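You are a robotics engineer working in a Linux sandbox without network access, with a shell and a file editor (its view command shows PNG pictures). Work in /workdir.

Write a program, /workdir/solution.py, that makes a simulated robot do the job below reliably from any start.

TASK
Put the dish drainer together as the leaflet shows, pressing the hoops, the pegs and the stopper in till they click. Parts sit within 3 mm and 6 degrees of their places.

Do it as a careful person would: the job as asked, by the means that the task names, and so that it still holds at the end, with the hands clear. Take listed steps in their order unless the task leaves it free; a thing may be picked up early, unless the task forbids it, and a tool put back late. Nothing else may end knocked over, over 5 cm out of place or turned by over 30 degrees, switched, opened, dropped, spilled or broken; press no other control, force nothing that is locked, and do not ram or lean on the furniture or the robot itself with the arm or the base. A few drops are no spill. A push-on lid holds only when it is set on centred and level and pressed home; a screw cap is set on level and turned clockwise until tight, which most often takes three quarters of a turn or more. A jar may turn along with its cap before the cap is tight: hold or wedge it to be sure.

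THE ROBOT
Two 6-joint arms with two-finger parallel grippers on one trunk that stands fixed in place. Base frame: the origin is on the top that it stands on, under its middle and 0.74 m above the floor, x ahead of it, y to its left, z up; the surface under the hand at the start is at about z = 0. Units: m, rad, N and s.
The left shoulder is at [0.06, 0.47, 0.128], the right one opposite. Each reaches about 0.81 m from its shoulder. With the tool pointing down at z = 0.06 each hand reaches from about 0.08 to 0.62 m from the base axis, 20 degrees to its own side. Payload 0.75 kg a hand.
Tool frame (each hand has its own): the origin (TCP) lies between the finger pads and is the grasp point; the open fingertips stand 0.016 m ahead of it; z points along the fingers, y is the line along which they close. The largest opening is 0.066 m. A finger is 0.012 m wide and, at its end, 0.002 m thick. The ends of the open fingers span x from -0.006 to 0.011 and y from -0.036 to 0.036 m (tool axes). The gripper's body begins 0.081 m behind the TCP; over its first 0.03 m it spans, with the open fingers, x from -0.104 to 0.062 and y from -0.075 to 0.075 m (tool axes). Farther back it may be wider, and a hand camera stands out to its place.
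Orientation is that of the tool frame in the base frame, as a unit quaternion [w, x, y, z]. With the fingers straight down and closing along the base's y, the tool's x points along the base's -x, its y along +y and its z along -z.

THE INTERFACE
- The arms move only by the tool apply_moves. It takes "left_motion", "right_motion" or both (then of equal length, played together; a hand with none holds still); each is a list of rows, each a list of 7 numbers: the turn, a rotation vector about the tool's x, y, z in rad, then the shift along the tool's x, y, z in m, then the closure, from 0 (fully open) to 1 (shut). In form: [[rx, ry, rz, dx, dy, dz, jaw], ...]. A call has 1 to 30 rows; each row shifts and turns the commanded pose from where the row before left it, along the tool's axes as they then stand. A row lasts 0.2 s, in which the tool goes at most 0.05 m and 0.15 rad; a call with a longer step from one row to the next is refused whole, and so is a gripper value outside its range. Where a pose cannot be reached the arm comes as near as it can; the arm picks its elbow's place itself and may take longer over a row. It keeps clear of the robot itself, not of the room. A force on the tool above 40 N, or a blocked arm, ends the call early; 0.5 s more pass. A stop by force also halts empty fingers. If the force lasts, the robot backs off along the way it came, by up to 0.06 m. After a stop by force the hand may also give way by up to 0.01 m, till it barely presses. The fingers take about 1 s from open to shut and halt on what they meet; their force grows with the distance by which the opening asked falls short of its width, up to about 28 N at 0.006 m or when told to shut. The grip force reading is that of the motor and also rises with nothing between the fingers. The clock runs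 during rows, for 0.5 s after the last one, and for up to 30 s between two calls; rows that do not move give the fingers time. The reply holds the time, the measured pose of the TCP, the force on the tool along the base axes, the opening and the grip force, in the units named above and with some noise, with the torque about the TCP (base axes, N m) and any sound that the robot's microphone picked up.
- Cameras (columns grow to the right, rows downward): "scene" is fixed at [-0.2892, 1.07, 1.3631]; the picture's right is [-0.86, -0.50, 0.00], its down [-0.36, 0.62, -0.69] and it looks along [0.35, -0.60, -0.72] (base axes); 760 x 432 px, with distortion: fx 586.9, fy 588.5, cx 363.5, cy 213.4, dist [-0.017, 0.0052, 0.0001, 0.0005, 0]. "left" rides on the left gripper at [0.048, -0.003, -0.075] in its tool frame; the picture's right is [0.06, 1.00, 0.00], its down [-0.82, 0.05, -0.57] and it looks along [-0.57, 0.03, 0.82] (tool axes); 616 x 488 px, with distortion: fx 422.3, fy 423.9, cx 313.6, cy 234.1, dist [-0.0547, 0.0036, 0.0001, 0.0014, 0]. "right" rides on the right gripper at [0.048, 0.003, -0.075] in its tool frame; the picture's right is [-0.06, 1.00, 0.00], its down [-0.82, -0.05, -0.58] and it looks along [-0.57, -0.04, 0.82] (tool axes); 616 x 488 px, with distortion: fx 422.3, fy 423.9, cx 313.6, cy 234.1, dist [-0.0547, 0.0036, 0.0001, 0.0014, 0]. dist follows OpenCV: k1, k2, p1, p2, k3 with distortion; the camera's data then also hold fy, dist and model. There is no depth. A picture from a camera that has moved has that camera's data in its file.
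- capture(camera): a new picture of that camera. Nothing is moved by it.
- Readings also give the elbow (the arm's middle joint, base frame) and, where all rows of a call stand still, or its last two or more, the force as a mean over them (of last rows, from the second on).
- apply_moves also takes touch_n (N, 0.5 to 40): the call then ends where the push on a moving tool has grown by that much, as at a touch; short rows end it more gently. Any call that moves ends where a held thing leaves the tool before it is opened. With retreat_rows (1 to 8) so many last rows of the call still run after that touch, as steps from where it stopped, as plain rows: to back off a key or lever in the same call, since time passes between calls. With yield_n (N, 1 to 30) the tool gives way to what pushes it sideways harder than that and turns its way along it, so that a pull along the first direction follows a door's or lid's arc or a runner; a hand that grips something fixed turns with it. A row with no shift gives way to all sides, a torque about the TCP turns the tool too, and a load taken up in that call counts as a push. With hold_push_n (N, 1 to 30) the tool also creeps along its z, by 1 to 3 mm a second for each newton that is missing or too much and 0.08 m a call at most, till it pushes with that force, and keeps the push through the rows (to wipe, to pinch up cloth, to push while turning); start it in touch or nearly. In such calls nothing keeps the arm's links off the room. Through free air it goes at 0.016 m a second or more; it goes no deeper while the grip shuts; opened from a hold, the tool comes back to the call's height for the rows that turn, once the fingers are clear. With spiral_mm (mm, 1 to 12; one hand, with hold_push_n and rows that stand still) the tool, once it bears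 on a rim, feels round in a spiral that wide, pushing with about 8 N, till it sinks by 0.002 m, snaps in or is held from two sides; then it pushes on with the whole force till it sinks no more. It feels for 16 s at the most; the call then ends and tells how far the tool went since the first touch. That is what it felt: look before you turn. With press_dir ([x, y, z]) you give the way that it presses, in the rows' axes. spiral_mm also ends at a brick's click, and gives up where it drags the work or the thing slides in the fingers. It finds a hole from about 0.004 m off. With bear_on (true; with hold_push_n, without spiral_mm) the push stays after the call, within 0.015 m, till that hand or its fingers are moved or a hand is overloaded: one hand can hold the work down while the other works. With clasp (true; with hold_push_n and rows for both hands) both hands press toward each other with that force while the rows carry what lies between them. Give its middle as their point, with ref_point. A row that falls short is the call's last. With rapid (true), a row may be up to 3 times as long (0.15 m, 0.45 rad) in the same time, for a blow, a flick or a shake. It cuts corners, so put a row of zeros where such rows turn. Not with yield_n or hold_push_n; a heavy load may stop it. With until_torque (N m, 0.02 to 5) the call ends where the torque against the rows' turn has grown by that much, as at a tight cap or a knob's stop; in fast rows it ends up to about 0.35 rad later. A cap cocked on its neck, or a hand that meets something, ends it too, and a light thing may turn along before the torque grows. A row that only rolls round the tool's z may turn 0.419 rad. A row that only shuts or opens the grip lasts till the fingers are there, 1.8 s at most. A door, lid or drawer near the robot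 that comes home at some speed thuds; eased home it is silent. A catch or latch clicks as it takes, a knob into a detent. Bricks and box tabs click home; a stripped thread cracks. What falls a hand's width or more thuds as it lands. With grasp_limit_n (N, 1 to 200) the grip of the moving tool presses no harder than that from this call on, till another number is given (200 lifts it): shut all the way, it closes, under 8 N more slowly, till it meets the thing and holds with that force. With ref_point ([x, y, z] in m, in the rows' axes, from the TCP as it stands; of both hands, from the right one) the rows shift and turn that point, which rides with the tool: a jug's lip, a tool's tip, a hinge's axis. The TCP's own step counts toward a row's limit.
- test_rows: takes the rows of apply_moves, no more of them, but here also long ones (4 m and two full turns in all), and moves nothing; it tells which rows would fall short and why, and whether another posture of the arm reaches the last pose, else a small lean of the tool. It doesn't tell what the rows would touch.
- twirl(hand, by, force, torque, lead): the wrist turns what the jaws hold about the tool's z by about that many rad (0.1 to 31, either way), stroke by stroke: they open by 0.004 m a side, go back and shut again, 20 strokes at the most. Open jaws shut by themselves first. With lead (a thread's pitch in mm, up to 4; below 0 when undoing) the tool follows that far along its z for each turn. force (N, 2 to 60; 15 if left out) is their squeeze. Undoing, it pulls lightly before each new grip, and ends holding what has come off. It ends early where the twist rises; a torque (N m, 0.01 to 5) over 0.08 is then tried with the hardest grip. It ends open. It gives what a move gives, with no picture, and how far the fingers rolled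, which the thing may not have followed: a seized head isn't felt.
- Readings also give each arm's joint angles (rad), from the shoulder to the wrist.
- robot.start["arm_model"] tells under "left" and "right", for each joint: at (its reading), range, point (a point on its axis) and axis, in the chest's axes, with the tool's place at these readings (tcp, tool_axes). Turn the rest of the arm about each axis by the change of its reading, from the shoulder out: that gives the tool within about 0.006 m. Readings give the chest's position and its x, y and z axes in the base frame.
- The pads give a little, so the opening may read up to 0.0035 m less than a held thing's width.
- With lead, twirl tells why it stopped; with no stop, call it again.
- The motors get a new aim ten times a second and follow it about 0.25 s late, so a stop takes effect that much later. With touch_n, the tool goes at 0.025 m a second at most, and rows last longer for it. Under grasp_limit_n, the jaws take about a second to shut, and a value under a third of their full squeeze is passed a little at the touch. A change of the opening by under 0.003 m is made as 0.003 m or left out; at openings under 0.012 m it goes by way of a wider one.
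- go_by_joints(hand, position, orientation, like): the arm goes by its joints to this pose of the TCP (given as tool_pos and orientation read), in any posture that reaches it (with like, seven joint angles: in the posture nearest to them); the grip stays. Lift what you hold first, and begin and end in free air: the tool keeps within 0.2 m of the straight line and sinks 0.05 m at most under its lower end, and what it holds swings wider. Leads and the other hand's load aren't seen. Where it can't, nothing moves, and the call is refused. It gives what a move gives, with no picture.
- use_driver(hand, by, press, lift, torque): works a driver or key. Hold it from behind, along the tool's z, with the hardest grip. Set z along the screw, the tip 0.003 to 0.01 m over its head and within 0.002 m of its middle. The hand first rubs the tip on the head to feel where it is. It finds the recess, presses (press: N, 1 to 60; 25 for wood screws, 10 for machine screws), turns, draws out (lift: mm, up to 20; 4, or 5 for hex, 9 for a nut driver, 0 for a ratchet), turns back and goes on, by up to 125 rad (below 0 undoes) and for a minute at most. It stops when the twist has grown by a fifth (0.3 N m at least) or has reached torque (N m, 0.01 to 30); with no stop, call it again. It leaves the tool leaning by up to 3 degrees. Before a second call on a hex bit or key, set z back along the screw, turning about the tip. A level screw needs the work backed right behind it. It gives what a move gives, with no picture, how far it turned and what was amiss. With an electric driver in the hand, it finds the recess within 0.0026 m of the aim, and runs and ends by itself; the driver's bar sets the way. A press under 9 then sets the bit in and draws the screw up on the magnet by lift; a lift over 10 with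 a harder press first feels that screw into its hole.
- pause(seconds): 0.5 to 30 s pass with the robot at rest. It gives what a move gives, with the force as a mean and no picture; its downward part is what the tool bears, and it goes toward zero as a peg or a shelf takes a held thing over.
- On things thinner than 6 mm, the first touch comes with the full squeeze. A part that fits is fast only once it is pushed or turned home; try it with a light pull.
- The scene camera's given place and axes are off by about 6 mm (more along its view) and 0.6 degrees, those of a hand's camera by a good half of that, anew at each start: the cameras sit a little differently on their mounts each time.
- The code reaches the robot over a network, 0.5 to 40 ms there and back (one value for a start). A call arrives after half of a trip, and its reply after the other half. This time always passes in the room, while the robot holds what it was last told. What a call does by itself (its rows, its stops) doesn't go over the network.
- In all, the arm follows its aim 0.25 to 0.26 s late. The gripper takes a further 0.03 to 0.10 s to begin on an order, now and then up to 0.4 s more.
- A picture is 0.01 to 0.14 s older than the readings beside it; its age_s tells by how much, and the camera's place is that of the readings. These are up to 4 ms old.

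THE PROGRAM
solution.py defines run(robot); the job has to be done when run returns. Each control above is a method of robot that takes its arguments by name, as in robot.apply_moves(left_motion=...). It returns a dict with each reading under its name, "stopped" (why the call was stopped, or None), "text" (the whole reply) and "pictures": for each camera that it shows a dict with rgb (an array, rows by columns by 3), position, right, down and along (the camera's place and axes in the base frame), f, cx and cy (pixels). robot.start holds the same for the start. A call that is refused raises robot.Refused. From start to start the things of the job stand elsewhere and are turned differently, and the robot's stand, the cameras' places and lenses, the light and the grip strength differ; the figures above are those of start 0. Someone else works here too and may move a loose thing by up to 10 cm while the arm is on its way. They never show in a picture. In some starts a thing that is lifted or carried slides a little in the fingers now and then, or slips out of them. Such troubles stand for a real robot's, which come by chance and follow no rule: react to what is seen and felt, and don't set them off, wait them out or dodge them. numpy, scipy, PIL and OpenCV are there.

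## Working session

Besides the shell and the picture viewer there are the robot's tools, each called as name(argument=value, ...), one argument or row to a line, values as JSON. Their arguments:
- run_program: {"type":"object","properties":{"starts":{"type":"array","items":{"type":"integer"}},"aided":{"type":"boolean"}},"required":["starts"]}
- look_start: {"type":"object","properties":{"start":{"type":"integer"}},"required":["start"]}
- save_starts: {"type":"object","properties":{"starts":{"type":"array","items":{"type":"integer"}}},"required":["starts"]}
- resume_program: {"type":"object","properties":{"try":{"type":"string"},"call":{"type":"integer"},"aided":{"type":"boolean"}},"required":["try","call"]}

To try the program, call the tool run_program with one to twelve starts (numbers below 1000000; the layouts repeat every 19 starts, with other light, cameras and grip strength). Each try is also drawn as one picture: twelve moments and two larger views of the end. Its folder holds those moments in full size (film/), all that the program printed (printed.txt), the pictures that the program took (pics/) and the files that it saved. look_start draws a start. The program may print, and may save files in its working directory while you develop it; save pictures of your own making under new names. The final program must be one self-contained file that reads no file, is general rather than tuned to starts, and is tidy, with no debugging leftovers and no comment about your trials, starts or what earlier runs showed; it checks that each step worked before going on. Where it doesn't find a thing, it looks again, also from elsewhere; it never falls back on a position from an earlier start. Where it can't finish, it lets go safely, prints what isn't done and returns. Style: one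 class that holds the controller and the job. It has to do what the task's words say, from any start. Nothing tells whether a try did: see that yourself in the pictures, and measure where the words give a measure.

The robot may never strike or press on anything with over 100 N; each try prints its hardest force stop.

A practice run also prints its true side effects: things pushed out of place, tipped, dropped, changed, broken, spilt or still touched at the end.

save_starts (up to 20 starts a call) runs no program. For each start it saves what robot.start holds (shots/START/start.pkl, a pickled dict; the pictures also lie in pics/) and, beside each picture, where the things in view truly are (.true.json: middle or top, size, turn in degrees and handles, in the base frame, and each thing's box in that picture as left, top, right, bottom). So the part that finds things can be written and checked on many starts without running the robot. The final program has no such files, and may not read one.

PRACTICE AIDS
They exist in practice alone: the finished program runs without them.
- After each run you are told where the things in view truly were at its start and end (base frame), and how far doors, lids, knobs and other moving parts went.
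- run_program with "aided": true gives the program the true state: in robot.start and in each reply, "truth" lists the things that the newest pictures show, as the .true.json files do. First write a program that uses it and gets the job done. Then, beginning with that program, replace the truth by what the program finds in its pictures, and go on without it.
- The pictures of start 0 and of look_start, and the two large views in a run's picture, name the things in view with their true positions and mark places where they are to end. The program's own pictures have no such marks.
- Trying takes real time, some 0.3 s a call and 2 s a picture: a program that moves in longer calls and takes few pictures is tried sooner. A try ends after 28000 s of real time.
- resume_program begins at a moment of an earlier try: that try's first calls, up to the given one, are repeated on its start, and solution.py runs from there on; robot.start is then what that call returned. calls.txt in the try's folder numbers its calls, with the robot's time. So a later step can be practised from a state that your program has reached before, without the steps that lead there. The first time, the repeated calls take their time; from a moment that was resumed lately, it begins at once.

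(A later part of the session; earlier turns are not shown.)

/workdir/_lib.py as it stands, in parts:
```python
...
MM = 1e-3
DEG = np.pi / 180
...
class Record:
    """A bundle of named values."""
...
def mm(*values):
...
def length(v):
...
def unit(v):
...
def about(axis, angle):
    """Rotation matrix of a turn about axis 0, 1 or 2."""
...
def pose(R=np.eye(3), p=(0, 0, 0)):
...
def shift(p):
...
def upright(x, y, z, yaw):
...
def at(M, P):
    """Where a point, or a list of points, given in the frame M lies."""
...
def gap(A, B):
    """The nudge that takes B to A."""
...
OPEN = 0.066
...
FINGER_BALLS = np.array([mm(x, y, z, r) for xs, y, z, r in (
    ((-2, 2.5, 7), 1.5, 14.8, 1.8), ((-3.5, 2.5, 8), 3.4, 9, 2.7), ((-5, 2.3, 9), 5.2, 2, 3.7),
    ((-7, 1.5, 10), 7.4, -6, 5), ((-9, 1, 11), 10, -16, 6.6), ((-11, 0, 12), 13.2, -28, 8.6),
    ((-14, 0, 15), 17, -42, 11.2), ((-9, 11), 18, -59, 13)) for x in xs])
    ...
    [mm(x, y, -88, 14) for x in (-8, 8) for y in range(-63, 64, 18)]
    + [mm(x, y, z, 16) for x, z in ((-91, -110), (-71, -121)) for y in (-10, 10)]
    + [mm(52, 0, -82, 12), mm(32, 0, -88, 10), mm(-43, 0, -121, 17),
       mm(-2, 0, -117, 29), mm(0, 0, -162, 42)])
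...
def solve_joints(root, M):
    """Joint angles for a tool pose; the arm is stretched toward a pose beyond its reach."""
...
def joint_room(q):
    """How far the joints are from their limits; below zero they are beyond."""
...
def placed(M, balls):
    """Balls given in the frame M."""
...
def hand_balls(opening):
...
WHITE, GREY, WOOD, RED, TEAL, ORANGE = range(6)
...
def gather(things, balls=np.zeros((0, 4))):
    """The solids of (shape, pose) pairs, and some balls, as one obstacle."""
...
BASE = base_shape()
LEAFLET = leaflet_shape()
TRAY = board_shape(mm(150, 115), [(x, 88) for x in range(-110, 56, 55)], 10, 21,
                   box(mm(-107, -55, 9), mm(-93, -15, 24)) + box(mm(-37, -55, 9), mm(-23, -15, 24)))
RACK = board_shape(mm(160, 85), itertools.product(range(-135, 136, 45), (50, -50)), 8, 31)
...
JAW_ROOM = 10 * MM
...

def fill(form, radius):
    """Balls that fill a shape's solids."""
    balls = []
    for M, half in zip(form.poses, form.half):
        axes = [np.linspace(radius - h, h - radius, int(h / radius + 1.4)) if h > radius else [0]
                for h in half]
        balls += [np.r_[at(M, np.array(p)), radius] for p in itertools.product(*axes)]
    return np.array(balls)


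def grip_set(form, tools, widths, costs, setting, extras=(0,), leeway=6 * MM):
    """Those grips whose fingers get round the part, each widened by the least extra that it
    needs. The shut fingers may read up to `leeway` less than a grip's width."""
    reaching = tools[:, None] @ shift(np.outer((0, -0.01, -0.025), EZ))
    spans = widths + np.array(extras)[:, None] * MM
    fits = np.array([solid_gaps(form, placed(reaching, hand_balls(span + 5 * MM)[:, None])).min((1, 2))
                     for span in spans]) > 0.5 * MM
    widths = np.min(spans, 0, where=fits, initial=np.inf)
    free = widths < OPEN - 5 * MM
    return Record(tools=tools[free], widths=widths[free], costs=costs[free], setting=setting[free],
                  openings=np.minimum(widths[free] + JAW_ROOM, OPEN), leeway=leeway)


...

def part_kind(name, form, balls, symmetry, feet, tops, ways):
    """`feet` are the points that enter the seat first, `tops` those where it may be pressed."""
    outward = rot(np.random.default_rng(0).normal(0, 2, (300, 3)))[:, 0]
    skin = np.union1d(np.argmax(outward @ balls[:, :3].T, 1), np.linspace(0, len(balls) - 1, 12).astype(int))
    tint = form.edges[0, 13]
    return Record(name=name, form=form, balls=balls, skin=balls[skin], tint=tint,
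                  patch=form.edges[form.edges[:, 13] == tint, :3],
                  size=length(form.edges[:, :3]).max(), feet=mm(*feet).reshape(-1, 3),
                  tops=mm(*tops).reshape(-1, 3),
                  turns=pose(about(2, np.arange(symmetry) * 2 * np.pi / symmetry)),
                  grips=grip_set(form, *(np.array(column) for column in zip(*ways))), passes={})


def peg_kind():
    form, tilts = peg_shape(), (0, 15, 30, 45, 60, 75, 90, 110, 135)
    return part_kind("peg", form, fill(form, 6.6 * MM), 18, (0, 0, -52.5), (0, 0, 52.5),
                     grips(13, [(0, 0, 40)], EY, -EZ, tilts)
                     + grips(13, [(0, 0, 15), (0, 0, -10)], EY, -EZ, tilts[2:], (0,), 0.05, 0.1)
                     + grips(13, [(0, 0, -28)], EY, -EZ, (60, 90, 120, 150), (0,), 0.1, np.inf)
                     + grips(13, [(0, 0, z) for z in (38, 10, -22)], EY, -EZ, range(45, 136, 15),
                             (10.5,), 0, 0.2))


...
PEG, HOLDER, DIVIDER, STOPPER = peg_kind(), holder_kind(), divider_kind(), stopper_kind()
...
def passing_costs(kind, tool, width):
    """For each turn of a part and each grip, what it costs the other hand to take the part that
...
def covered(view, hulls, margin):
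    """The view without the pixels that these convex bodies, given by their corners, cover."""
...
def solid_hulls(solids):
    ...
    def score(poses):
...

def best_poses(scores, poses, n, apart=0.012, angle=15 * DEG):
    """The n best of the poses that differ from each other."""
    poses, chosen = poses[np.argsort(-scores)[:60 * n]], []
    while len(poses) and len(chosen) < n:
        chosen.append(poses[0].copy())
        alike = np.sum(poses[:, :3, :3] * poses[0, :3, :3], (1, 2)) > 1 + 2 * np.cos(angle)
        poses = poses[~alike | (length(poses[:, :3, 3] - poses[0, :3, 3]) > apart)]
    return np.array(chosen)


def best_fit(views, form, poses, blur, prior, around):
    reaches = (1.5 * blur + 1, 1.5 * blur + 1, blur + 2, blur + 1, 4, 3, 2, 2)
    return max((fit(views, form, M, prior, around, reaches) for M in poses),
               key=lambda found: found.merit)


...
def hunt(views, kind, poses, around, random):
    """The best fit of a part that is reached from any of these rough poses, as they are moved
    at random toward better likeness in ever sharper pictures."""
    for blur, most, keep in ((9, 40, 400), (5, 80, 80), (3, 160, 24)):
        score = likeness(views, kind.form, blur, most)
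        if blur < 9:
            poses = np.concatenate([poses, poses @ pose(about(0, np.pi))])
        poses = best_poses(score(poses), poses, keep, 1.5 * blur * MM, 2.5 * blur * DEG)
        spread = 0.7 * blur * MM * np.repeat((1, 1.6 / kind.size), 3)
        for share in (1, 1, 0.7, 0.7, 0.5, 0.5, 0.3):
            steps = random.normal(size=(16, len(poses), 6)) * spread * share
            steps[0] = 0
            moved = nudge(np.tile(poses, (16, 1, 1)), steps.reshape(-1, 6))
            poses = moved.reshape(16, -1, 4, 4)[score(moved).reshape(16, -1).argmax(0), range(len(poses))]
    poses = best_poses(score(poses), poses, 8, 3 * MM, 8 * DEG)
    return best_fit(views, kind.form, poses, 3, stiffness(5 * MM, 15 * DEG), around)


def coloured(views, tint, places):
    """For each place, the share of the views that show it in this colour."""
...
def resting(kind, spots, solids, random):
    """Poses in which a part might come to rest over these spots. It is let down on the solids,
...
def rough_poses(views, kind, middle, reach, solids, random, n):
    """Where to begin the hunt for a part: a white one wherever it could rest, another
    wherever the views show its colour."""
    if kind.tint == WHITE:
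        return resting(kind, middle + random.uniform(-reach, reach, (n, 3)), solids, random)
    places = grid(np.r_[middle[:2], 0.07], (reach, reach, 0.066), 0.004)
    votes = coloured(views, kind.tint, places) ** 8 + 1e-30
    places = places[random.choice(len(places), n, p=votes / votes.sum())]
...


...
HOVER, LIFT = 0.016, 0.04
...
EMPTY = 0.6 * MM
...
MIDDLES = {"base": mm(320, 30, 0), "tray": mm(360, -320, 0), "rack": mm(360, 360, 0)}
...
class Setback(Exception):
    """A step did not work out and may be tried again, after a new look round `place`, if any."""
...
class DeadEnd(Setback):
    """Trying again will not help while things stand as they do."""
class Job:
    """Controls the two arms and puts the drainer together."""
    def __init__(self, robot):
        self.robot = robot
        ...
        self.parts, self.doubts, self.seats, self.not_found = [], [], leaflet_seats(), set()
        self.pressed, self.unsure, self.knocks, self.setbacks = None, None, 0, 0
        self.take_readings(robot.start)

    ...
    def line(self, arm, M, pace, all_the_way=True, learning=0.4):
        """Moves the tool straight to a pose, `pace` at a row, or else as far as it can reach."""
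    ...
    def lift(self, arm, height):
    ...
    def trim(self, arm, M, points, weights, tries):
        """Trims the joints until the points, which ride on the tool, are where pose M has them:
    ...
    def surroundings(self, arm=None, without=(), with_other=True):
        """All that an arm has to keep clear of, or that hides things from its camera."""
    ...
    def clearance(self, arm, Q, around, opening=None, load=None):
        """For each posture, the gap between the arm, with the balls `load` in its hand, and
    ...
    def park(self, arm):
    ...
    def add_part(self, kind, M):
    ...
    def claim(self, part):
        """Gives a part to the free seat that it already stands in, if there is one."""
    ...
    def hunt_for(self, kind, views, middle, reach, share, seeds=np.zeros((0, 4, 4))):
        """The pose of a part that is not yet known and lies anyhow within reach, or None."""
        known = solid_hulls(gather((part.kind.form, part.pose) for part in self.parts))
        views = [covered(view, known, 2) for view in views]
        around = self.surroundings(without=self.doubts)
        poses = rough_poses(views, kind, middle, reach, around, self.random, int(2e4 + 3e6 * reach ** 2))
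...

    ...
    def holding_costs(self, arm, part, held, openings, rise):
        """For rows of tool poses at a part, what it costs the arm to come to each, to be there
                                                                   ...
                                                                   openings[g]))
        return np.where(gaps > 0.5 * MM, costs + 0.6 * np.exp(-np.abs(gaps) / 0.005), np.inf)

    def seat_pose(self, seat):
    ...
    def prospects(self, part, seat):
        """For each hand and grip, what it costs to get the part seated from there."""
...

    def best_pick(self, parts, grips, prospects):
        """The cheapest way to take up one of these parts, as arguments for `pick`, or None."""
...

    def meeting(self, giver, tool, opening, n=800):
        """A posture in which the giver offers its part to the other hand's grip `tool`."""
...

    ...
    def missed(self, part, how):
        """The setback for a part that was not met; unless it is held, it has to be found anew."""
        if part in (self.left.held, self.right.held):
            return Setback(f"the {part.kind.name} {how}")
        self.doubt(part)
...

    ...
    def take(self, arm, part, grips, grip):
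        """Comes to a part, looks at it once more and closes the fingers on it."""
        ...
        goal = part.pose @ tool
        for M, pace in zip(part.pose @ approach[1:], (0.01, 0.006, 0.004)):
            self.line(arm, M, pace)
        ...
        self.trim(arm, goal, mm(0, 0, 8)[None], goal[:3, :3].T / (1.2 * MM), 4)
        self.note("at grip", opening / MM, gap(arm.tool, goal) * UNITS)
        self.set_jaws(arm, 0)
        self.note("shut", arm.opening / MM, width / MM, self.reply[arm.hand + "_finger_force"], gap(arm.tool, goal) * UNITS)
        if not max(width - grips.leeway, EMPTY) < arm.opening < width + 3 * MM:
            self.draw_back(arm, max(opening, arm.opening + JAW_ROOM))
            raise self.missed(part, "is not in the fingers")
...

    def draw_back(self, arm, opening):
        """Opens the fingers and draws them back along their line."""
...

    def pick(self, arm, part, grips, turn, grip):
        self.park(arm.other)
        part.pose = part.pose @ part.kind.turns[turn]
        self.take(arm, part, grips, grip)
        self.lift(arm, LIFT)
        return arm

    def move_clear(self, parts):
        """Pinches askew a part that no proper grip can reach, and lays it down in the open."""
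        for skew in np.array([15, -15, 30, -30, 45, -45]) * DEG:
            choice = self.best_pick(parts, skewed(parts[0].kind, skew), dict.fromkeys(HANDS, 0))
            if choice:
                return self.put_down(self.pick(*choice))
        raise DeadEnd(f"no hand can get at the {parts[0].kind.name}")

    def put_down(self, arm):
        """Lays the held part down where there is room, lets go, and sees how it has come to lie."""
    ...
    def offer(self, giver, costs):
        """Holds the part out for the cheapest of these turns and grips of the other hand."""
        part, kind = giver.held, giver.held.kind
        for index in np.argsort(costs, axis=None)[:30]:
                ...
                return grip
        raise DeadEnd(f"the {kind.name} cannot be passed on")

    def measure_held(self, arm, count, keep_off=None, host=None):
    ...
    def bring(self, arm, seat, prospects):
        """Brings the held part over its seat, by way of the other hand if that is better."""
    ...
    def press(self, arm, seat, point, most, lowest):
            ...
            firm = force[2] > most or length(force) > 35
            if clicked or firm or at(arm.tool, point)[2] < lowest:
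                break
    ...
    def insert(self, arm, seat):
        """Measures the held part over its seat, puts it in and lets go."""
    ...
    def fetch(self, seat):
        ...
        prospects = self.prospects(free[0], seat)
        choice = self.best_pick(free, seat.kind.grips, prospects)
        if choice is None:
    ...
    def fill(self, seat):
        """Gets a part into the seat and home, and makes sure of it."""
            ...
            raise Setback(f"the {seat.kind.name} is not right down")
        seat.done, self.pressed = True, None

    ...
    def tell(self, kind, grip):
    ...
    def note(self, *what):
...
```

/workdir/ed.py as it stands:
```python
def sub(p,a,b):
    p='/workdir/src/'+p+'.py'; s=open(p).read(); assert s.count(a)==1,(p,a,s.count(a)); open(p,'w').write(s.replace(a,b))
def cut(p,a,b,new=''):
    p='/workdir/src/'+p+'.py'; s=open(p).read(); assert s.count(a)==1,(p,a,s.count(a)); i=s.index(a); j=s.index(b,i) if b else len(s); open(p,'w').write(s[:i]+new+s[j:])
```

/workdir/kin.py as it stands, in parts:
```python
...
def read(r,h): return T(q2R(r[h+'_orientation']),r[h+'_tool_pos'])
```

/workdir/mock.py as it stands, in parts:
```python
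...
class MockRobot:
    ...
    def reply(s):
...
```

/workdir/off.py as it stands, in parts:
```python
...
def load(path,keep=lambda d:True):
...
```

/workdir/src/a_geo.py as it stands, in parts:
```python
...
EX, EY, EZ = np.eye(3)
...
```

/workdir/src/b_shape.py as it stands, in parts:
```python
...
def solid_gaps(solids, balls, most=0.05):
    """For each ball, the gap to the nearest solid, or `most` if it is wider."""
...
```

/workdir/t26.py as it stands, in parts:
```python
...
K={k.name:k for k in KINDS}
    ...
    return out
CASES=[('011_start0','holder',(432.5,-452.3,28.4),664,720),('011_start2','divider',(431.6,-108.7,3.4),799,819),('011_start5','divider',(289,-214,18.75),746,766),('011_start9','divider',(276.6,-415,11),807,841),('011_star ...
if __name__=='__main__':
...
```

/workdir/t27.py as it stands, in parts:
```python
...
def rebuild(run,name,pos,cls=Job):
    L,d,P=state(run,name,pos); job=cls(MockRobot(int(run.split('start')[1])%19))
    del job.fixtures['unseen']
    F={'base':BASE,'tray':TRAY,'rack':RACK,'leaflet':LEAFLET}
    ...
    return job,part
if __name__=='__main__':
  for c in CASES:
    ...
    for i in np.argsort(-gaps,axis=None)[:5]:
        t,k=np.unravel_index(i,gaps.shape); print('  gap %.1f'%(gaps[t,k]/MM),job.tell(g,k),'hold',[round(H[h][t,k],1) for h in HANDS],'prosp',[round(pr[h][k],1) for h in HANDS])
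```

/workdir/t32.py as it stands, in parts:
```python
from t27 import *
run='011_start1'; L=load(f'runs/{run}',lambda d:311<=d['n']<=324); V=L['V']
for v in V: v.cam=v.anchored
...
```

View /workdir/v/x.png

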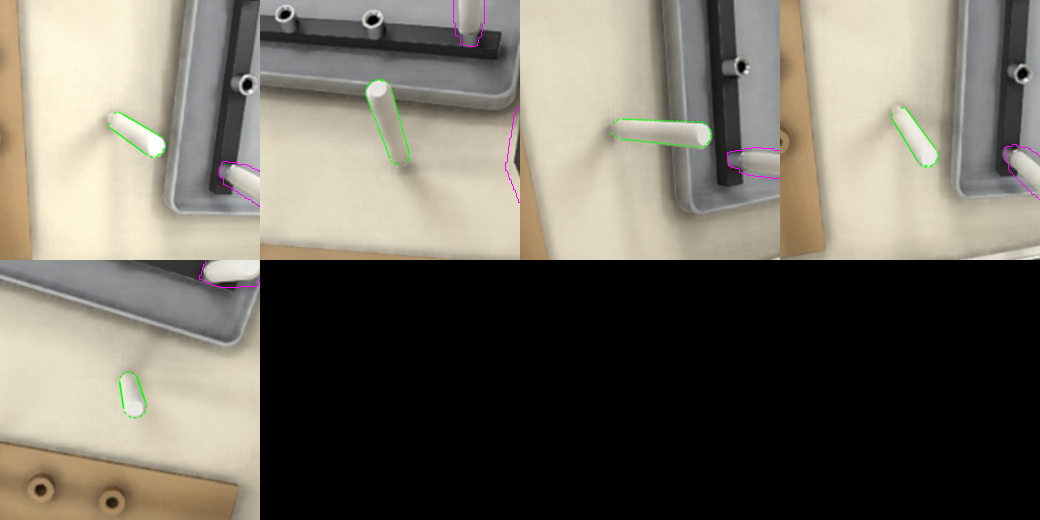

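```bash
cd /workdir && cat t10.py; cat > /tmp/e1.py <<'EOF'
from ed import *
sub('a_geo','''    + [mm(x, y, z, 16) for x, z in ((-91, -110), (-71, -121)) for y in (-10, 10)]
''','''    + [mm(x, y, z, 14) for x, z in ((-35, -96), (-53, -98), (-71, -101)) for y in (-7, 7)]
    + [mm(x, y, z, 16) for x, z in ((-91, -108), (-71, -121)) for y in (-10, 10)]
''')
cut('d_vision','def best_poses(','def best_fit(','''def best_poses(scores, poses, n, angle=15 * DEG, axes=(0, 2)):
    """The n best of the poses that differ from each other in their places or in these axes."""
    poses, chosen = poses[np.argsort(-scores)[:60 * n]], []
    while len(poses) and len(chosen) < n:
        chosen.append(poses[0].copy())
        alike = np.sum(poses[:, :3, axes] * poses[0, :3][:, axes], 1).min(1) > np.cos(angle)
        poses = poses[~alike | (length(poses[:, :3, 3] - poses[0, :3, 3]) > 0.012)]
    return np.array(chosen)


''')
sub('d_vision','''    for blur, most, keep in ((9, 40, 400), (5, 80, 80), (3, 160, 24)):
''','''    axes = (2,) if len(kind.turns) > 2 else (0, 2)
    for blur, most, keep in ((9, 40, 400), (5, 80, 120), (3, 160, 50)):
''')
sub('d_vision','keep, 1.5 * blur * MM, 2.5 * blur * DEG)','keep, 2.5 * blur * DEG, axes)')
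sub('d_vision','poses, 8, 3 * MM, 8 * DEG)','poses, 20, 8 * DEG, axes)')
EOF
python3 -c "import sys; sys.path.insert(0,'.'); exec(open('/tmp/e1.py').read())"; grep -n "best_poses" src/*.py
cat > t33.py <<'EOF'
from t27 import *
def replay(run,n0,n1,kind,middle,reach,reps=3):
    L=load(f'runs/{run}',lambda d:n0<=d['n']<=n1); V=L['V']
    for v in V: v.cam=v.anchored
    job=Job(MockRobot(1)); del job.fixtures['unseen']
    for n,f in {'base':BASE,'tray':TRAY,'rack':RACK,'leaflet':LEAFLET}.items(): job.fixtures[n]=f,L['fixtures'][n]
    for nm,M in V[-1].parts: job.claim(job.add_part(K[nm],M))
    job.note=lambda *w: print('   ',*w,'%.0fs'%(time.time()-t))
    print(run,kind.name,len(V))
    for _ in range(reps): t=time.time(); job.hunt_for(kind,V,mm(*middle),reach,.55)
if __name__=='__main__':
    replay('011_start1',311,324,PEG,(370,-150,0),.18)
    replay('011_start9',167,180,PEG,(370,-70,0),.18,2)
    replay('011_start17',227,240,PEG,(430,-10,0),.18,2)
    replay('011_start0',665,678,HOLDER,(350,-320,0),.18,2)
    replay('011_start15',581,594,TALL_HOOP,(360,250,0),.18,2)
    replay('011_start9',808,821,DIVIDER,(290,-150,0),.18,1)
    replay('011_start5',747,760,DIVIDER,(290,-50,0),.18,2)
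    replay('011_start15',102,115,STOPPER,(380,-60,0),.18,2)
EOF
python3 t33.py
```

```text
from mock import *
import resource
exec(open('dev/rec.py').read())
class S(Dev):
    def note(s,*w):
        if w[0] in('leaflet','board','hunt'): s.out.append(' '.join('%.2f'%x if isinstance(x,float) else str(x.round() if hasattr(x,'round') and w[0]=='hunt' else x) for x in w))
    def park(s,a): pass
    def open_up(s,a): pass
    def observe(s,*a,**k): return []
for run in sys.argv[1:]:
    txt=open('runs/'+run+'/printed.txt').read().split('\n'); n0=int([l for l in txt if 'leaflet' in l][0].split()[0]); n1=int([l for l in txt if 'board tray' in l][0].split()[0])
    L=load('runs/'+run,lambda d:d['n']<=n1); V=L['V']; recal(L)
    job=S(Rec(MockRobot(3))); job.fixtures['base']=BASE,L['base']; job.out=[]
    G=[[v for v in V if v.n<=n0][::2],[v for v in V if v.n>n0 and v.hand=='left'],[v for v in V if v.n>n0 and v.hand=='right']]
    job.scan=lambda arm,*a: list(G[1+(arm.hand=='right')])
    t=time.process_time(); job.survey(G[0]); print(run,'%.0fs'%(time.process_time()-t),resource.getrusage(0).ru_maxrss//1024,'lacking',[k.name for k in KINDS if job.lacking(k)],'\n  ',' | '.join(job.out),flush=True)
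src/d_vision.py:200:def best_poses(scores, poses, n, angle=15 * DEG, axes=(0, 2)):
src/d_vision.py:220:    return best_fit(views, form, best_poses(scores, poses, tries), blur, prior, around)
src/d_vision.py:231:        poses = best_poses(score(poses), poses, keep, 2.5 * blur * DEG, axes)
src/d_vision.py:238:    poses = best_poses(score(poses), poses, 20, 8 * DEG, axes)
011_start1 peg 5
    hunt peg 104 0.58 [504.55 -87.29  21.91] 7s
    hunt peg 55 0.81 [507.29 -74.83   8.49] 7s
    hunt peg 89 0.8 [507.49 -85.79   7.94] 7s
011_start9 peg 5
    hunt peg 219 0.98 [396.64 -72.68  26.87] 7s
    hunt peg 209 0.89 [396.95 -72.27  29.18] 7s
011_start17 peg 5
    hunt peg 255 0.94 [475.3  -23.01  12.22] 7s
    hunt peg 253 0.94 [475.36 -22.94  12.07] 7s
011_start0 holder 5
    hunt holder 421 0.73 [ 432.78 -452.24   28.3 ] 9s
    hunt holder 417 0.72 [ 432.51 -452.15   28.61] 9s
011_start15 tall hoop 5
    hunt tall hoop 433 0.96 [437.74 130.49  30.28] 6s
    hunt tall hoop 433 0.96 [437.76 130.48  30.2 ] 6s
011_start9 divider 5
    hunt divider 49 0.55 [ 260.24 -359.53   71.58] 6s
011_start5 divider 5
    hunt divider 183 0.82 [ 287.94 -213.97   22.58] 6s
    hunt divider 184 0.83 [ 287.99 -213.98   22.38] 6s
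011_start15 stopper 5
    hunt stopper 242 0.97 [376.74 -60.84  17.95] 5s
    hunt stopper 249 0.98 [376.79 -60.91  18.09] 5s
```

```bash
cd /workdir && cat > /tmp/e1.py <<'EOF'
from ed import *
sub('g_find','''        known = solid_hulls(gather((part.kind.form, part.pose) for part in self.parts))
        views = [covered(view, known, 2) for view in views]
''','''        known = [*solid_hulls(gather((part.kind.form, part.pose) for part in self.parts)),
                 at(self.fixtures["leaflet"][1], LEAFLET.edges[:, :3])]
        views = [covered(view, known, 2) for view in views]
''')
EOF
python3 -c "import sys; sys.path.insert(0,'.'); exec(open('/tmp/e1.py').read())"; python3 - <<'EOF'
from t33 import *
replay('011_start1',311,324,PEG,(370,-150,0),.18,4)
EOF
```

```text
011_start1 peg 5
    hunt peg 63 0.78 [387.55 -68.28  18.02] 7s
    hunt peg 53 0.91 [265.65 -56.51  15.29] 6s
    hunt peg 56 0.77 [388.07 -67.92  17.47] 6s
    hunt peg 61 0.92 [254.96 -55.58  15.21] 7s
```

```bash
cd /workdir && cat > t34.py <<'EOF'
import t33,off
from t33 import *
T=upright(*mm(369.7,-156.2,52.7),0); old=off.best_poses
def bp(scores,poses,n,*a):
    out=old(scores,poses,n,*a); d=length(poses[:,:3,3]-T[:3,3])+.05*np.sqrt(1-poses[:,2,2].clip(-1,1)**2); e=length(out[:,:3,3]-T[:3,3])+.05*np.sqrt(1-out[:,2,2].clip(-1,1)**2)
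    near=d<.015; print('   n',n,'of',len(poses),'top %.2f'%scores.max(),'true best %.2f'%scores[near].max(initial=0),'rank',(scores>scores[near].max(initial=0)).sum(),'kept at',np.flatnonzero(e<.015)[:4],'last kept')
    return out
off.best_poses=bp
replay('011_start1',311,324,PEG,(370,-150,0),.18,2)
EOF
python3 t34.py
```

```text
011_start1 peg 5
   n 400 of 117200 top 0.57 true best 0.52 rank 15 kept at [10] last kept
   n 120 of 800 top 0.56 true best 0.47 rank 367 kept at [] last kept
   n 50 of 240 top 0.49 true best 0.00 rank 240 kept at [] last kept
   n 20 of 50 top 0.50 true best 0.00 rank 50 kept at [] last kept
    hunt peg 63 0.78 [387.55 -68.28  18.02] 7s
   n 400 of 117200 top 0.57 true best 0.50 rank 24 kept at [ 20 310] last kept
   n 120 of 800 top 0.56 true best 0.48 rank 270 kept at [85] last kept
   n 50 of 240 top 0.49 true best 0.42 rank 95 kept at [] last kept
   n 20 of 50 top 0.50 true best 0.00 rank 50 kept at [] last kept
    hunt peg 53 0.91 [265.65 -56.51  15.29] 7s
```

```bash
cd /workdir && cat > /tmp/e1.py <<'EOF'
from ed import *
sub('d_vision','''        return resting(kind, middle + random.uniform(-reach, reach, (n, 3)), solids, random)
''','''        poses = resting(kind, middle + random.uniform(-reach, reach, (n, 3)), solids, random)
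        if kind is HOLDER:
            return poses
        white = sum(coloured(views, WHITE, at(poses, z * EZ)) for z in mm(-40, -15, 15, 40))
        return poses[white >= np.quantile(white, 0.6)]
''')
EOF
python3 -c "import sys; sys.path.insert(0,'.'); exec(open('/tmp/e1.py').read())"; grep -n "^def at" -A5 src/a_geo.py; python3 t34.py; python3 - <<'EOF'
from t33 import *
replay('011_start9',167,180,PEG,(370,-70,0),.18,2)
replay('011_start17',227,240,PEG,(430,-10,0),.18,2)
EOF
```

```text
81:def at(M, P):
82-    """Where a point, or a list of points, given in the frame M lies."""
83-    if np.ndim(P) == 1:
84-        return M[..., :3, :3] @ P + M[..., :3, 3]
85-    return P @ M[..., :3, :3].swapaxes(-1, -2) + M[..., None, :3, 3]
86-
011_start1 peg 5
   n 400 of 48787 top 0.55 true best 0.52 rank 2 kept at [1] last kept
   n 120 of 800 top 0.57 true best 0.47 rank 235 kept at [100] last kept
   n 50 of 240 top 0.48 true best 0.41 rank 151 kept at [] last kept
   n 20 of 50 top 0.49 true best 0.00 rank 50 kept at [] last kept
    hunt peg 69 0.81 [390.05 -68.03  17.39] 6s
   n 400 of 46894 top 0.52 true best 0.50 rank 2 kept at [  1 131 330] last kept
   n 120 of 800 top 0.56 true best 0.49 rank 165 kept at [70] last kept
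   n 50 of 240 top 0.50 true best 0.43 rank 87 kept at [47] last kept
   n 20 of 50 top 0.50 true best 0.44 rank 45 kept at [] last kept
    hunt peg 63 0.81 [390.27 -67.83  17.03] 6s
011_start9 peg 5
    hunt peg 219 0.99 [396.56 -72.68  27.04] 6s
    hunt peg 218 0.98 [396.48 -72.73  26.99] 6s
011_start17 peg 5
    hunt peg 254 0.94 [475.26 -23.05  12.32] 6s
    hunt peg 256 0.93 [475.12 -23.12  12.55] 6s
```

```bash
cd /workdir && cat > /tmp/e1.py <<'EOF'
from ed import *
sub('d_vision','''    axes = (2,) if len(kind.turns) > 2 else (0, 2)
''','''    axes, finalists = (2,) if len(kind.turns) > 2 else (0, 2), []
''')
sub('d_vision','''keep, 2.5 * blur * DEG, axes)
''','''keep, 2.5 * blur * DEG, axes)
        finalists += list(poses[:6])
''')
sub('d_vision','''    poses = best_poses(score(poses), poses, 20, 8 * DEG, axes)
    return best_fit(views, kind.form, poses, 3,''','''    finalists += list(best_poses(score(poses), poses, 10, 8 * DEG, axes))
    return best_fit(views, kind.form, finalists, 3,''')
EOF
python3 -c "import sys; sys.path.insert(0,'.'); exec(open('/tmp/e1.py').read())"; python3 - <<'EOF'
from t33 import *
replay('011_start1',311,324,PEG,(370,-150,0),.18,4)
EOF
cat > t35.py <<'EOF'
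from t33 import *
# survey replay: hunts for the holders and the stopper in the tray views, against the poses that were confirmed later
for run in sys.argv[1:]:
    N=open(f'runs/{run}/notes.txt').read().split('\n'); g=lambda w:int([l for l in N if w in l][-1 if 'board' in w else 0].split()[0])
    n0,n1,n2=g('board rack'),g('board tray'),g('=====')
    L=load(f'runs/{run}',lambda d:n0<d['n']<=n1); V=L['V']; later=[d for d in L['views'] if d['n']>n2][0]['parts']
    job=Job(MockRobot(1)); del job.fixtures['unseen']
    for n,f in {'base':BASE,'tray':TRAY,'rack':RACK,'leaflet':LEAFLET}.items(): job.fixtures[n]=f,L['fixtures'][n]
    job.fixtures['base']=BASE,[d for d in L['views'] if d['n']>n2][0]['base']
    for nm,M in later:
        if nm not in('holder','stopper'): job.add_part(K[nm],M)
    out=[]; t=time.time()
    for kind in(HOLDER,HOLDER,STOPPER):
        M=job.hunt_for(kind,V,MIDDLES['tray'],.23,.55)
        if M is None: out.append('NONE'); continue
        job.add_part(kind,M); e=min((length(P[:3,3]-M[:3,3])/MM,np.arccos(min(1,P[:3,2]@M[:3,2]))/DEG) for nm,P in later if nm==kind.name); out.append('%.1fmm %.0fdeg'%e)
    print(run,out,'%.0fs'%(time.time()-t),flush=True)
EOF
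(python3 t35.py 010_start{9,10,12,13,14,15,16,17,18,30} > o1.txt 2>&1 &) ; python3 t35.py 011_start{0,1,2,5,7,9,11,13,15,17}; sleep 20; cat o1.txt
```

```text
011_start1 peg 5
    hunt peg 217 0.82 [ 369.77 -156.59   53.31] 6s
    hunt peg 220 0.83 [ 369.76 -156.59   53.19] 7s
    hunt peg 215 0.81 [ 369.78 -156.58   53.35] 7s
    hunt peg 223 0.84 [ 369.77 -156.58   53.23] 6s
011_start0 ['0.5mm 0deg', '0.3mm 0deg', '0.5mm 1deg'] 32s
011_start1 ['0.2mm 0deg', '0.3mm 0deg', '0.3mm 1deg'] 38s
011_start2 ['0.6mm 0deg', '0.4mm 0deg', '0.4mm 0deg'] 36s
011_start5 ['0.2mm 0deg', '0.4mm 0deg', '52.4mm 17deg'] 34s
011_start7 ['0.1mm 0deg', '0.3mm 0deg', '0.2mm 1deg'] 33s
011_start9 ['0.2mm 0deg', '0.4mm 0deg', '0.6mm 3deg'] 34s
011_start11 ['0.2mm 0deg', '0.5mm 0deg', '0.6mm 0deg'] 29s
011_start13 ['0.1mm 0deg', '0.4mm 0deg', '0.5mm 0deg'] 34s
011_start15 ['0.2mm 0deg', '0.9mm 0deg', '0.2mm 2deg'] 31s
011_start17 ['0.1mm 0deg', '0.2mm 0deg', '0.8mm 2deg'] 32s
010_start9 ['0.6mm 0deg', '0.1mm 0deg', '0.3mm 0deg'] 32s
010_start10 ['0.6mm 0deg', '0.2mm 0deg', '0.3mm 1deg'] 34s
010_start12 ['0.1mm 0deg', '0.2mm 0deg', '0.3mm 1deg'] 34s
010_start13 ['0.1mm 0deg', '0.4mm 0deg', '0.8mm 1deg'] 32s
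010_start14 ['0.5mm 0deg', '0.9mm 0deg', '1.8mm 3deg'] 29s
010_start15 ['0.6mm 0deg', '0.8mm 0deg', '1.1mm 1deg'] 32s
010_start16 ['0.2mm 0deg', '0.2mm 0deg', '0.1mm 0deg'] 35s
010_start17 ['0.5mm 0deg', '0.5mm 0deg', '1.2mm 2deg'] 30s
010_start18 ['0.4mm 0deg', '1.0mm 0deg', '0.8mm 3deg'] 33s
010_start30 ['0.5mm 0deg', '0.3mm 0deg', '0.2mm 0deg'] 32s
```

```bash
cd /workdir && sed -n 30,62p src/b_shape.py; cat > /tmp/e1.py <<'EOF'
from ed import *
cut('c_plus','def grip_set(','def part_kind(','''def grip_set(form, turns, tools, widths, costs, setting, askew=False):
    """Those grips whose fingers get round the part; grips that come askew are widened as far as
    they need. Each is as good with the part turned by any of `turns`."""
    reaching = tools[:, None] @ shift(np.outer((0, -0.01, -0.025), EZ))
    spans = widths + np.arange(0, 31 if askew else 1, 5)[:, None] * MM
    fits = np.array([solid_gaps(form, placed(reaching, hand_balls(span + 5 * MM)[:, None])).min((1, 2))
                     for span in spans]) > 0.5 * MM
    widths = np.min(spans, 0, where=fits, initial=np.inf)
    free = widths < OPEN - 5 * MM
    return Record(turns=turns, tools=tools[free], widths=widths[free], costs=costs[free],
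                  setting=setting[free], openings=np.minimum(widths[free] + JAW_ROOM, OPEN),
                  askew=askew)


def skewed(kind, skew):
    """A kind's grips turned about their approach; they are good only for moving a part."""
    own = kind.grips
    return grip_set(kind.form, kind.turns, own.tools @ pose(about(2, skew)), own.widths,
                    own.costs + 1 + abs(skew), own.setting + np.inf, askew=True)


def pinches(part, random, n=4000):
    """Random grips, more or less from above, on the pieces of a part as it lies. They cost the
    more, the less the fingertips overlap the piece and the farther off the middle they hold."""
    form, sizes = part.kind.form, part.kind.form.half.max(1)
    piece = random.choice(len(sizes), n, p=sizes / sizes.sum())
    frames, half, rounded = form.poses[piece], form.half[piece], form.round[piece, None]
    down = np.einsum("ni,nij->nj", random.normal(-EZ, 0.5, (n, 3)), (part.pose @ frames)[:, :3, :3])
    axes = np.eye(3)[random.integers(3, size=n)]
    y = np.where(rounded, unit(np.cross(down, EZ)), axes) * random.choice((1, -1), (n, 1))
    z = unit(down - y * np.sum(down * y, 1, keepdims=True))
    face = half * np.where(rounded, EZ, 1 - axes)
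    spot = random.uniform(-1, 1, (n, 3)) * np.maximum(face - 2.5 * MM, 0)
    depth = random.uniform(0, 14.5 * MM, n)
    bite = 16 * MM - depth + np.min((face + np.sign(z) * spot + 1e-9) / (np.abs(z) + 1e-9), 1)
    tools = frames @ pose(np.stack([np.cross(y, z), y, z], 2), spot - z * depth[:, None])
    costs = 3 * np.exp(-bite / (3 * MM)) + 10 * length(at(tools, 12 * MM * EZ))
    return grip_set(form, np.eye(4)[None], tools @ shift(mm(-1.5, 0, 0)), 2 * length(y * half),
                    costs, np.full(n, np.inf))


''')
sub('c_plus','''    tint = form.edges[0, 13]
''','''    tint, turns = form.edges[0, 13], pose(about(2, np.arange(symmetry) * 2 * np.pi / symmetry))
''')
cut('c_plus','''                  tops=mm(*tops)''','def peg_kind','''                  tops=mm(*tops).reshape(-1, 3), turns=turns, passes={},
                  grips=grip_set(form, turns, *(np.array(column) for column in zip(*ways))))


''')
cut('h_hands','    def best_pick(','    def meeting(','''    def best_pick(self, options, prospects=None):
        """The cheapest way to take up a part, out of pairs of a part and a set of grips, as
        arguments for `pick`, or None."""
        least, choice = np.inf, None
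        for (part, grips), arm in itertools.product(options, self.arms):
            held = (part.pose @ grips.turns)[:, None] @ grips.tools
            costs = self.holding_costs(arm, part, held, grips.openings, LIFT) + grips.costs
            costs += prospects[arm.hand] if prospects else 0
            costs += self.random.uniform(0, 0.3 * self.misses, costs.shape)
            if costs.min(initial=np.inf) < least:
                least = costs.min()
                choice = arm, part, grips, *np.unravel_index(costs.argmin(), costs.shape)
        if choice: self.note("pick", choice[1].kind.name, choice[0].hand, round(least, 2), self.tell(choice[2], choice[4]), "askew" if choice[2].askew else "" if prospects else "pinch")
        return choice

    def makeshift_pick(self, parts):
        """The cheapest way to take up one of these parts, which no proper grip can reach."""
        kind = parts[0].kind
        sets = [skewed(kind, skew * DEG) for skew in (15, -15, 30, -30, 45, -45)]
        choice = self.best_pick([(part, grips) for part in parts
                                 for grips in sets + [pinches(part, self.random)]])
        if choice is None:
            raise DeadEnd(f"no hand can get at the {kind.name}")
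        return choice

''')
cut('h_hands','    def pick(self, arm','    def put_down(','''    def pick(self, arm, part, grips, turn, grip):
        """Takes a part up. One that is taken askew turns in the fingers, and is only laid down
        in the open."""
        self.park(arm.other)
        part.pose = part.pose @ grips.turns[turn]
        self.take(arm, part, grips, grip)
        self.lift(arm, LIFT)
        if grips.askew:
            self.put_down(arm)
            raise Setback(f"the {part.kind.name} had to be moved into the open")
        return arm

''')
sub('h_hands','''        if not max(width - grips.leeway, EMPTY) < arm.opening < width + 3 * MM:
''','''        if not max(0 if grips.askew else width - 6 * MM, EMPTY) < arm.opening < width + 3 * MM:
''')
sub('h_hands','''        return np.where(gaps > 0.5 * MM, costs + 0.6 * np.exp(-np.abs(gaps) / 0.005), np.inf)
''','''        tightness = 0.6 * np.exp(-np.abs(gaps) / (5 * MM)) + 2 * np.exp(-np.abs(gaps) / MM)
        return np.where(gaps > 0.5 * MM, costs + tightness, np.inf)
''')
sub('h_hands','''        """The setback for a part that was not met; unless it is held, it has to be found anew."""
''','''        """The setback for a part that was not met; unless it is held, it has to be found anew."""
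        self.misses += 1
''')
cut('h_hands','''        for M, pace in zip(part.pose @ approach[1:]''','''        self.note("at grip"''','''        pushes = []
        for M, pace in zip(part.pose @ approach[1:], (0.01, 0.006, 0.004)):
            self.line(arm, M, pace)
            pushes.append(-goal[:3, 2] @ self.reply[arm.hand + "_wrist_force"])
            short = gap(M, arm.tool)[:3] @ goal[:3, 2]
            self.note("near", pushes[-1], short / MM)
            if pushes[-1] > 24 or pushes[-1] > pushes[0] + 10 and short > 2.5 * MM:
                self.draw_back(arm, opening)
                raise self.missed(part, "could not be reached")
        self.trim(arm, goal, mm(0, 0, 8)[None], goal[:3, :3].T / (1.2 * MM),
                  4 if pushes[-1] < pushes[0] + 10 else 0)
''')
sub('h_hands','''        raise DeadEnd(f"the {kind.name} cannot be passed on")
''','''        self.put_down(giver)
        raise Setback(f"the {kind.name} cannot be passed on")
''')
sub('h_hands','''        """Holds the part out for the cheapest of these turns and grips of the other hand."""
''','''        """Holds the part out for the cheapest of these turns and grips of the other hand, and
        gives that grip. If none will do, the part is laid down to be taken anew."""
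''')
cut('i_seat','''        choice = self.best_pick(free,''','    def fill(','''        choice = self.best_pick([(part, part.kind.grips) for part in free], prospects)
        return self.bring(self.pick(*choice or self.makeshift_pick(free)), seat, prospects)

''')
sub('i_seat','seat.done, self.pressed = True, None','seat.done, self.pressed, self.misses = True, None, 0')
sub('f_job','self.pressed, self.unsure, self.knocks, self.setbacks = None, None, 0, 0','self.pressed = self.unsure = None\n        self.knocks = self.setbacks = self.misses = 0')
sub('i_seat','''            if clicked or firm or at(arm.tool, point)[2] < lowest:''','''            if clicked or firm or seat.home and force[2] > 24 or at(arm.tool, point)[2] < lowest:''')
EOF
python3 -c "import sys; sys.path.insert(0,'.'); exec(open('/tmp/e1.py').read())"
cat > t36.py <<'EOF'
from t27 import *
def report(job,choice):
    if not choice: print('    none'); return
    arm,part,g,t,k=choice; T=part.pose@g.turns[t]@g.tools[k]; gp=job.clearance(arm,solve_joints(arm.root,T)[None],job.surroundings(without=[part]),g.openings[k])[0]
    print('    gap %.1f'%(gp/MM),'own cost %.2f'%g.costs[k],'lean %.0f'%(np.arccos(-T[2,2])/DEG),end=' ')
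    if not g.askew:
        seat=[s for s in job.seats if s.kind is part.kind and not s.part][0]; pr=job.prospects(part,seat)
        print('pass %.1f'%(passing_costs(part.kind,g.tools[k],g.widths[k])+pr[arm.other.hand]).min(),end='')
    print()
if __name__=='__main__':
  for c in CASES:
    job,part=rebuild(*c[:3]); job.note=lambda *w: print('  ',*w,end=''); print(c[0],c[1]); t=time.time()
    try: report(job,job.makeshift_pick([part]))
    except DeadEnd as e: print(e)
    print('    %.0fs'%(time.time()-t))
EOF
python3 t36.py
```

```text
def tube(a, b, radius):
    half = np.array([radius, radius, length(b - a) / 2])
    return [("solid", (pose(turn_onto(EZ, unit(b - a)), (a + b) / 2), half, True))]


def ring(centre, radius, n, inside, tint, face=0 * EZ):
    a = (np.arange(n) + 0.5) * 2 * np.pi / n
    out = np.c_[np.cos(a), np.sin(a), 0 * a]
    return points(centre + radius * out, np.cross(EZ, out), out, face, inside, tint)


def bar(a, b, radius, n, inside, tint):
    """A round bar with its two outlines."""
    P, along = between(a, b, n), unit(b - a)
    return (points(P, along, 0, 0, inside, tint, radius)
            + points(P, -along, 0, 0, inside, tint, radius) + tube(a, b, radius))


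def frame(centre, half, n, inside, tint, face=0 * EZ, cut=1 * MM):
    """A level rectangle, less `cut` at the corners; n points along x and along y."""
    items = []
    for k, side in itertools.product((0, 1), (1, -1)):
        out, along = side * np.eye(3)[k], np.eye(3)[1 - k]
        middle, reach = centre + out * half[k], along * (half[1 - k] - cut)
        items += points(between(middle - reach, middle + reach, n[1 - k]), along, out, face,
                        inside, tint)
    return items


def outline(lo, hi, n, inside, tint, bevel=0.0):
    """The twelve edges of a box; n points along x, y and z."""
011_start0 holder
   pick holder right 2.87 w23 at [ 1.3  34.5  38.75] tilt 30 askew    gap 3.7 own cost 2.29 lean 60 
    2s
011_start2 divider
   pick divider right 1.55 w29 at [  0.   -15.35  39.46] tilt 90 pinch    gap 2.7 own cost 1.04 lean 2 pass 1.8
    1s
011_start5 divider
no hand can get at the divider
    1s
011_start9 divider
   pick divider right 1.61 w47 at [  0.   -13.67 -35.9 ] tilt 83 pinch    gap 4.1 own cost 1.14 lean 3 pass 2.0
    1s
011_start15 tall hoop
   pick tall hoop left 0.85 w5 at [  3.81 -53.42 -40.42] tilt 97 pinch    gap 10.6 own cost 0.69 lean 43 pass 2.5
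    3s
011_start17 peg
no hand can get at the peg
    2s
```

```bash
cd /workdir && cat > t37.py <<'EOF'
from t27 import *
for c in [CASES[0],CASES[2],CASES[5]]:
    job,part=rebuild(*c[:3]); g=pinches(part,job.random,20000); held=part.pose@g.tools; print(c[:2],len(held))
    B=placed(held,hand_balls(g.openings)); nf=2*len(FINGER_BALLS)
    gaps=solid_gaps(job.surroundings(without=[part]),B); f=gaps[:,:nf].min(1); b=gaps[:,nf:].min(1)
    print('  fingers ok',(f>.5*MM).sum(),'body ok',(b>.5*MM).sum(),'both',((f>.5*MM)&(b>.5*MM)).sum())
    for i in np.argsort(-np.minimum(f,b))[:4]: print('   f %.1f b %.1f cost %.2f'%(f[i]/MM,b[i]/MM,g.costs[i]),job.tell(g,i),'z',held[i,:3,2],'room',[round(float(joint_room(solve_joints(a.root,held[i]))),2) for a in job.arms],[round(float(job.holding_costs(a,part,held[i][None,None],g.openings[i:i+1],LIFT)[0,0]),2) for a in job.arms])
EOF
python3 t37.py
```

```text
('011_start0', 'holder') 9
  fingers ok 5 body ok 2 both 2
   f 14.3 b 23.5 cost 0.55 w3 at [ 2.16 34.6  47.98] tilt 35 z [-0.32  0.75 -0.58] room [-0.46, 0.28] [inf, 0.15]
   f 7.1 b 15.9 cost 0.53 w3 at [-5.11 34.6  45.6 ] tilt 35 z [-0.32  0.75 -0.58] room [-0.45, 0.27] [inf, 0.25]
   f 10.1 b -19.1 cost 0.55 w3 at [-0.29 34.6  49.26] tilt 11 z [-0.38  0.9  -0.19] room [-0.81, 0.08] [inf, inf]
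   f 16.6 b -22.9 cost 0.53 w3 at [ 25.6  -19.83  49.9 ] tilt 4 z [-0.46  0.89 -0.  ] room [-0.98, -0.17] [inf, inf]
('011_start5', 'divider') 11510
  fingers ok 39 body ok 4648 both 2
   f 0.7 b 42.9 cost 1.24 w29 at [  0.   -15.23  50.07] tilt 100 z [ 0.34  0.18 -0.92] room [-0.22, -0.01] [inf, inf]
   f 0.6 b 29.8 cost 1.15 w29 at [  0.   -15.08  52.12] tilt 93 z [ 0.35  0.06 -0.94] room [-0.22, -0.07] [inf, inf]
   f 0.4 b 29.9 cost 1.03 w29 at [  0.   -14.78  47.86] tilt 91 z [ 0.35  0.02 -0.94] room [-0.22, -0.09] [inf, inf]
   f 0.3 b 17.3 cost 1.06 w29 at [  0.   -14.82  52.94] tilt 86 z [ 0.36 -0.07 -0.93] room [-0.22, -0.12] [inf, inf]
('011_start17', 'peg') 18501
  fingers ok 66 body ok 2912 both 24
   f 2.6 b 4.0 cost 1.62 w13 at [ 8.12 11.22 15.3 ] tilt 89 z [-0.04 -0.04 -1.  ] room [-0.22, -0.22] [inf, inf]
   f 2.4 b 10.0 cost 1.84 w13 at [ 8.54 11.52 15.88] tilt 84 z [-0.13 -0.   -0.99] room [-0.22, -0.22] [inf, inf]
   f 2.1 b 7.6 cost 1.67 w13 at [ 8.64 10.82 18.29] tilt 91 z [-0.04 -0.09 -0.99] room [-0.22, -0.22] [inf, inf]
   f 1.7 b 11.1 cost 1.63 w13 at [ 8.75 10.75 17.93] tilt 87 z [-0.09 -0.07 -0.99] room [-0.22, -0.22] [inf, inf]
```

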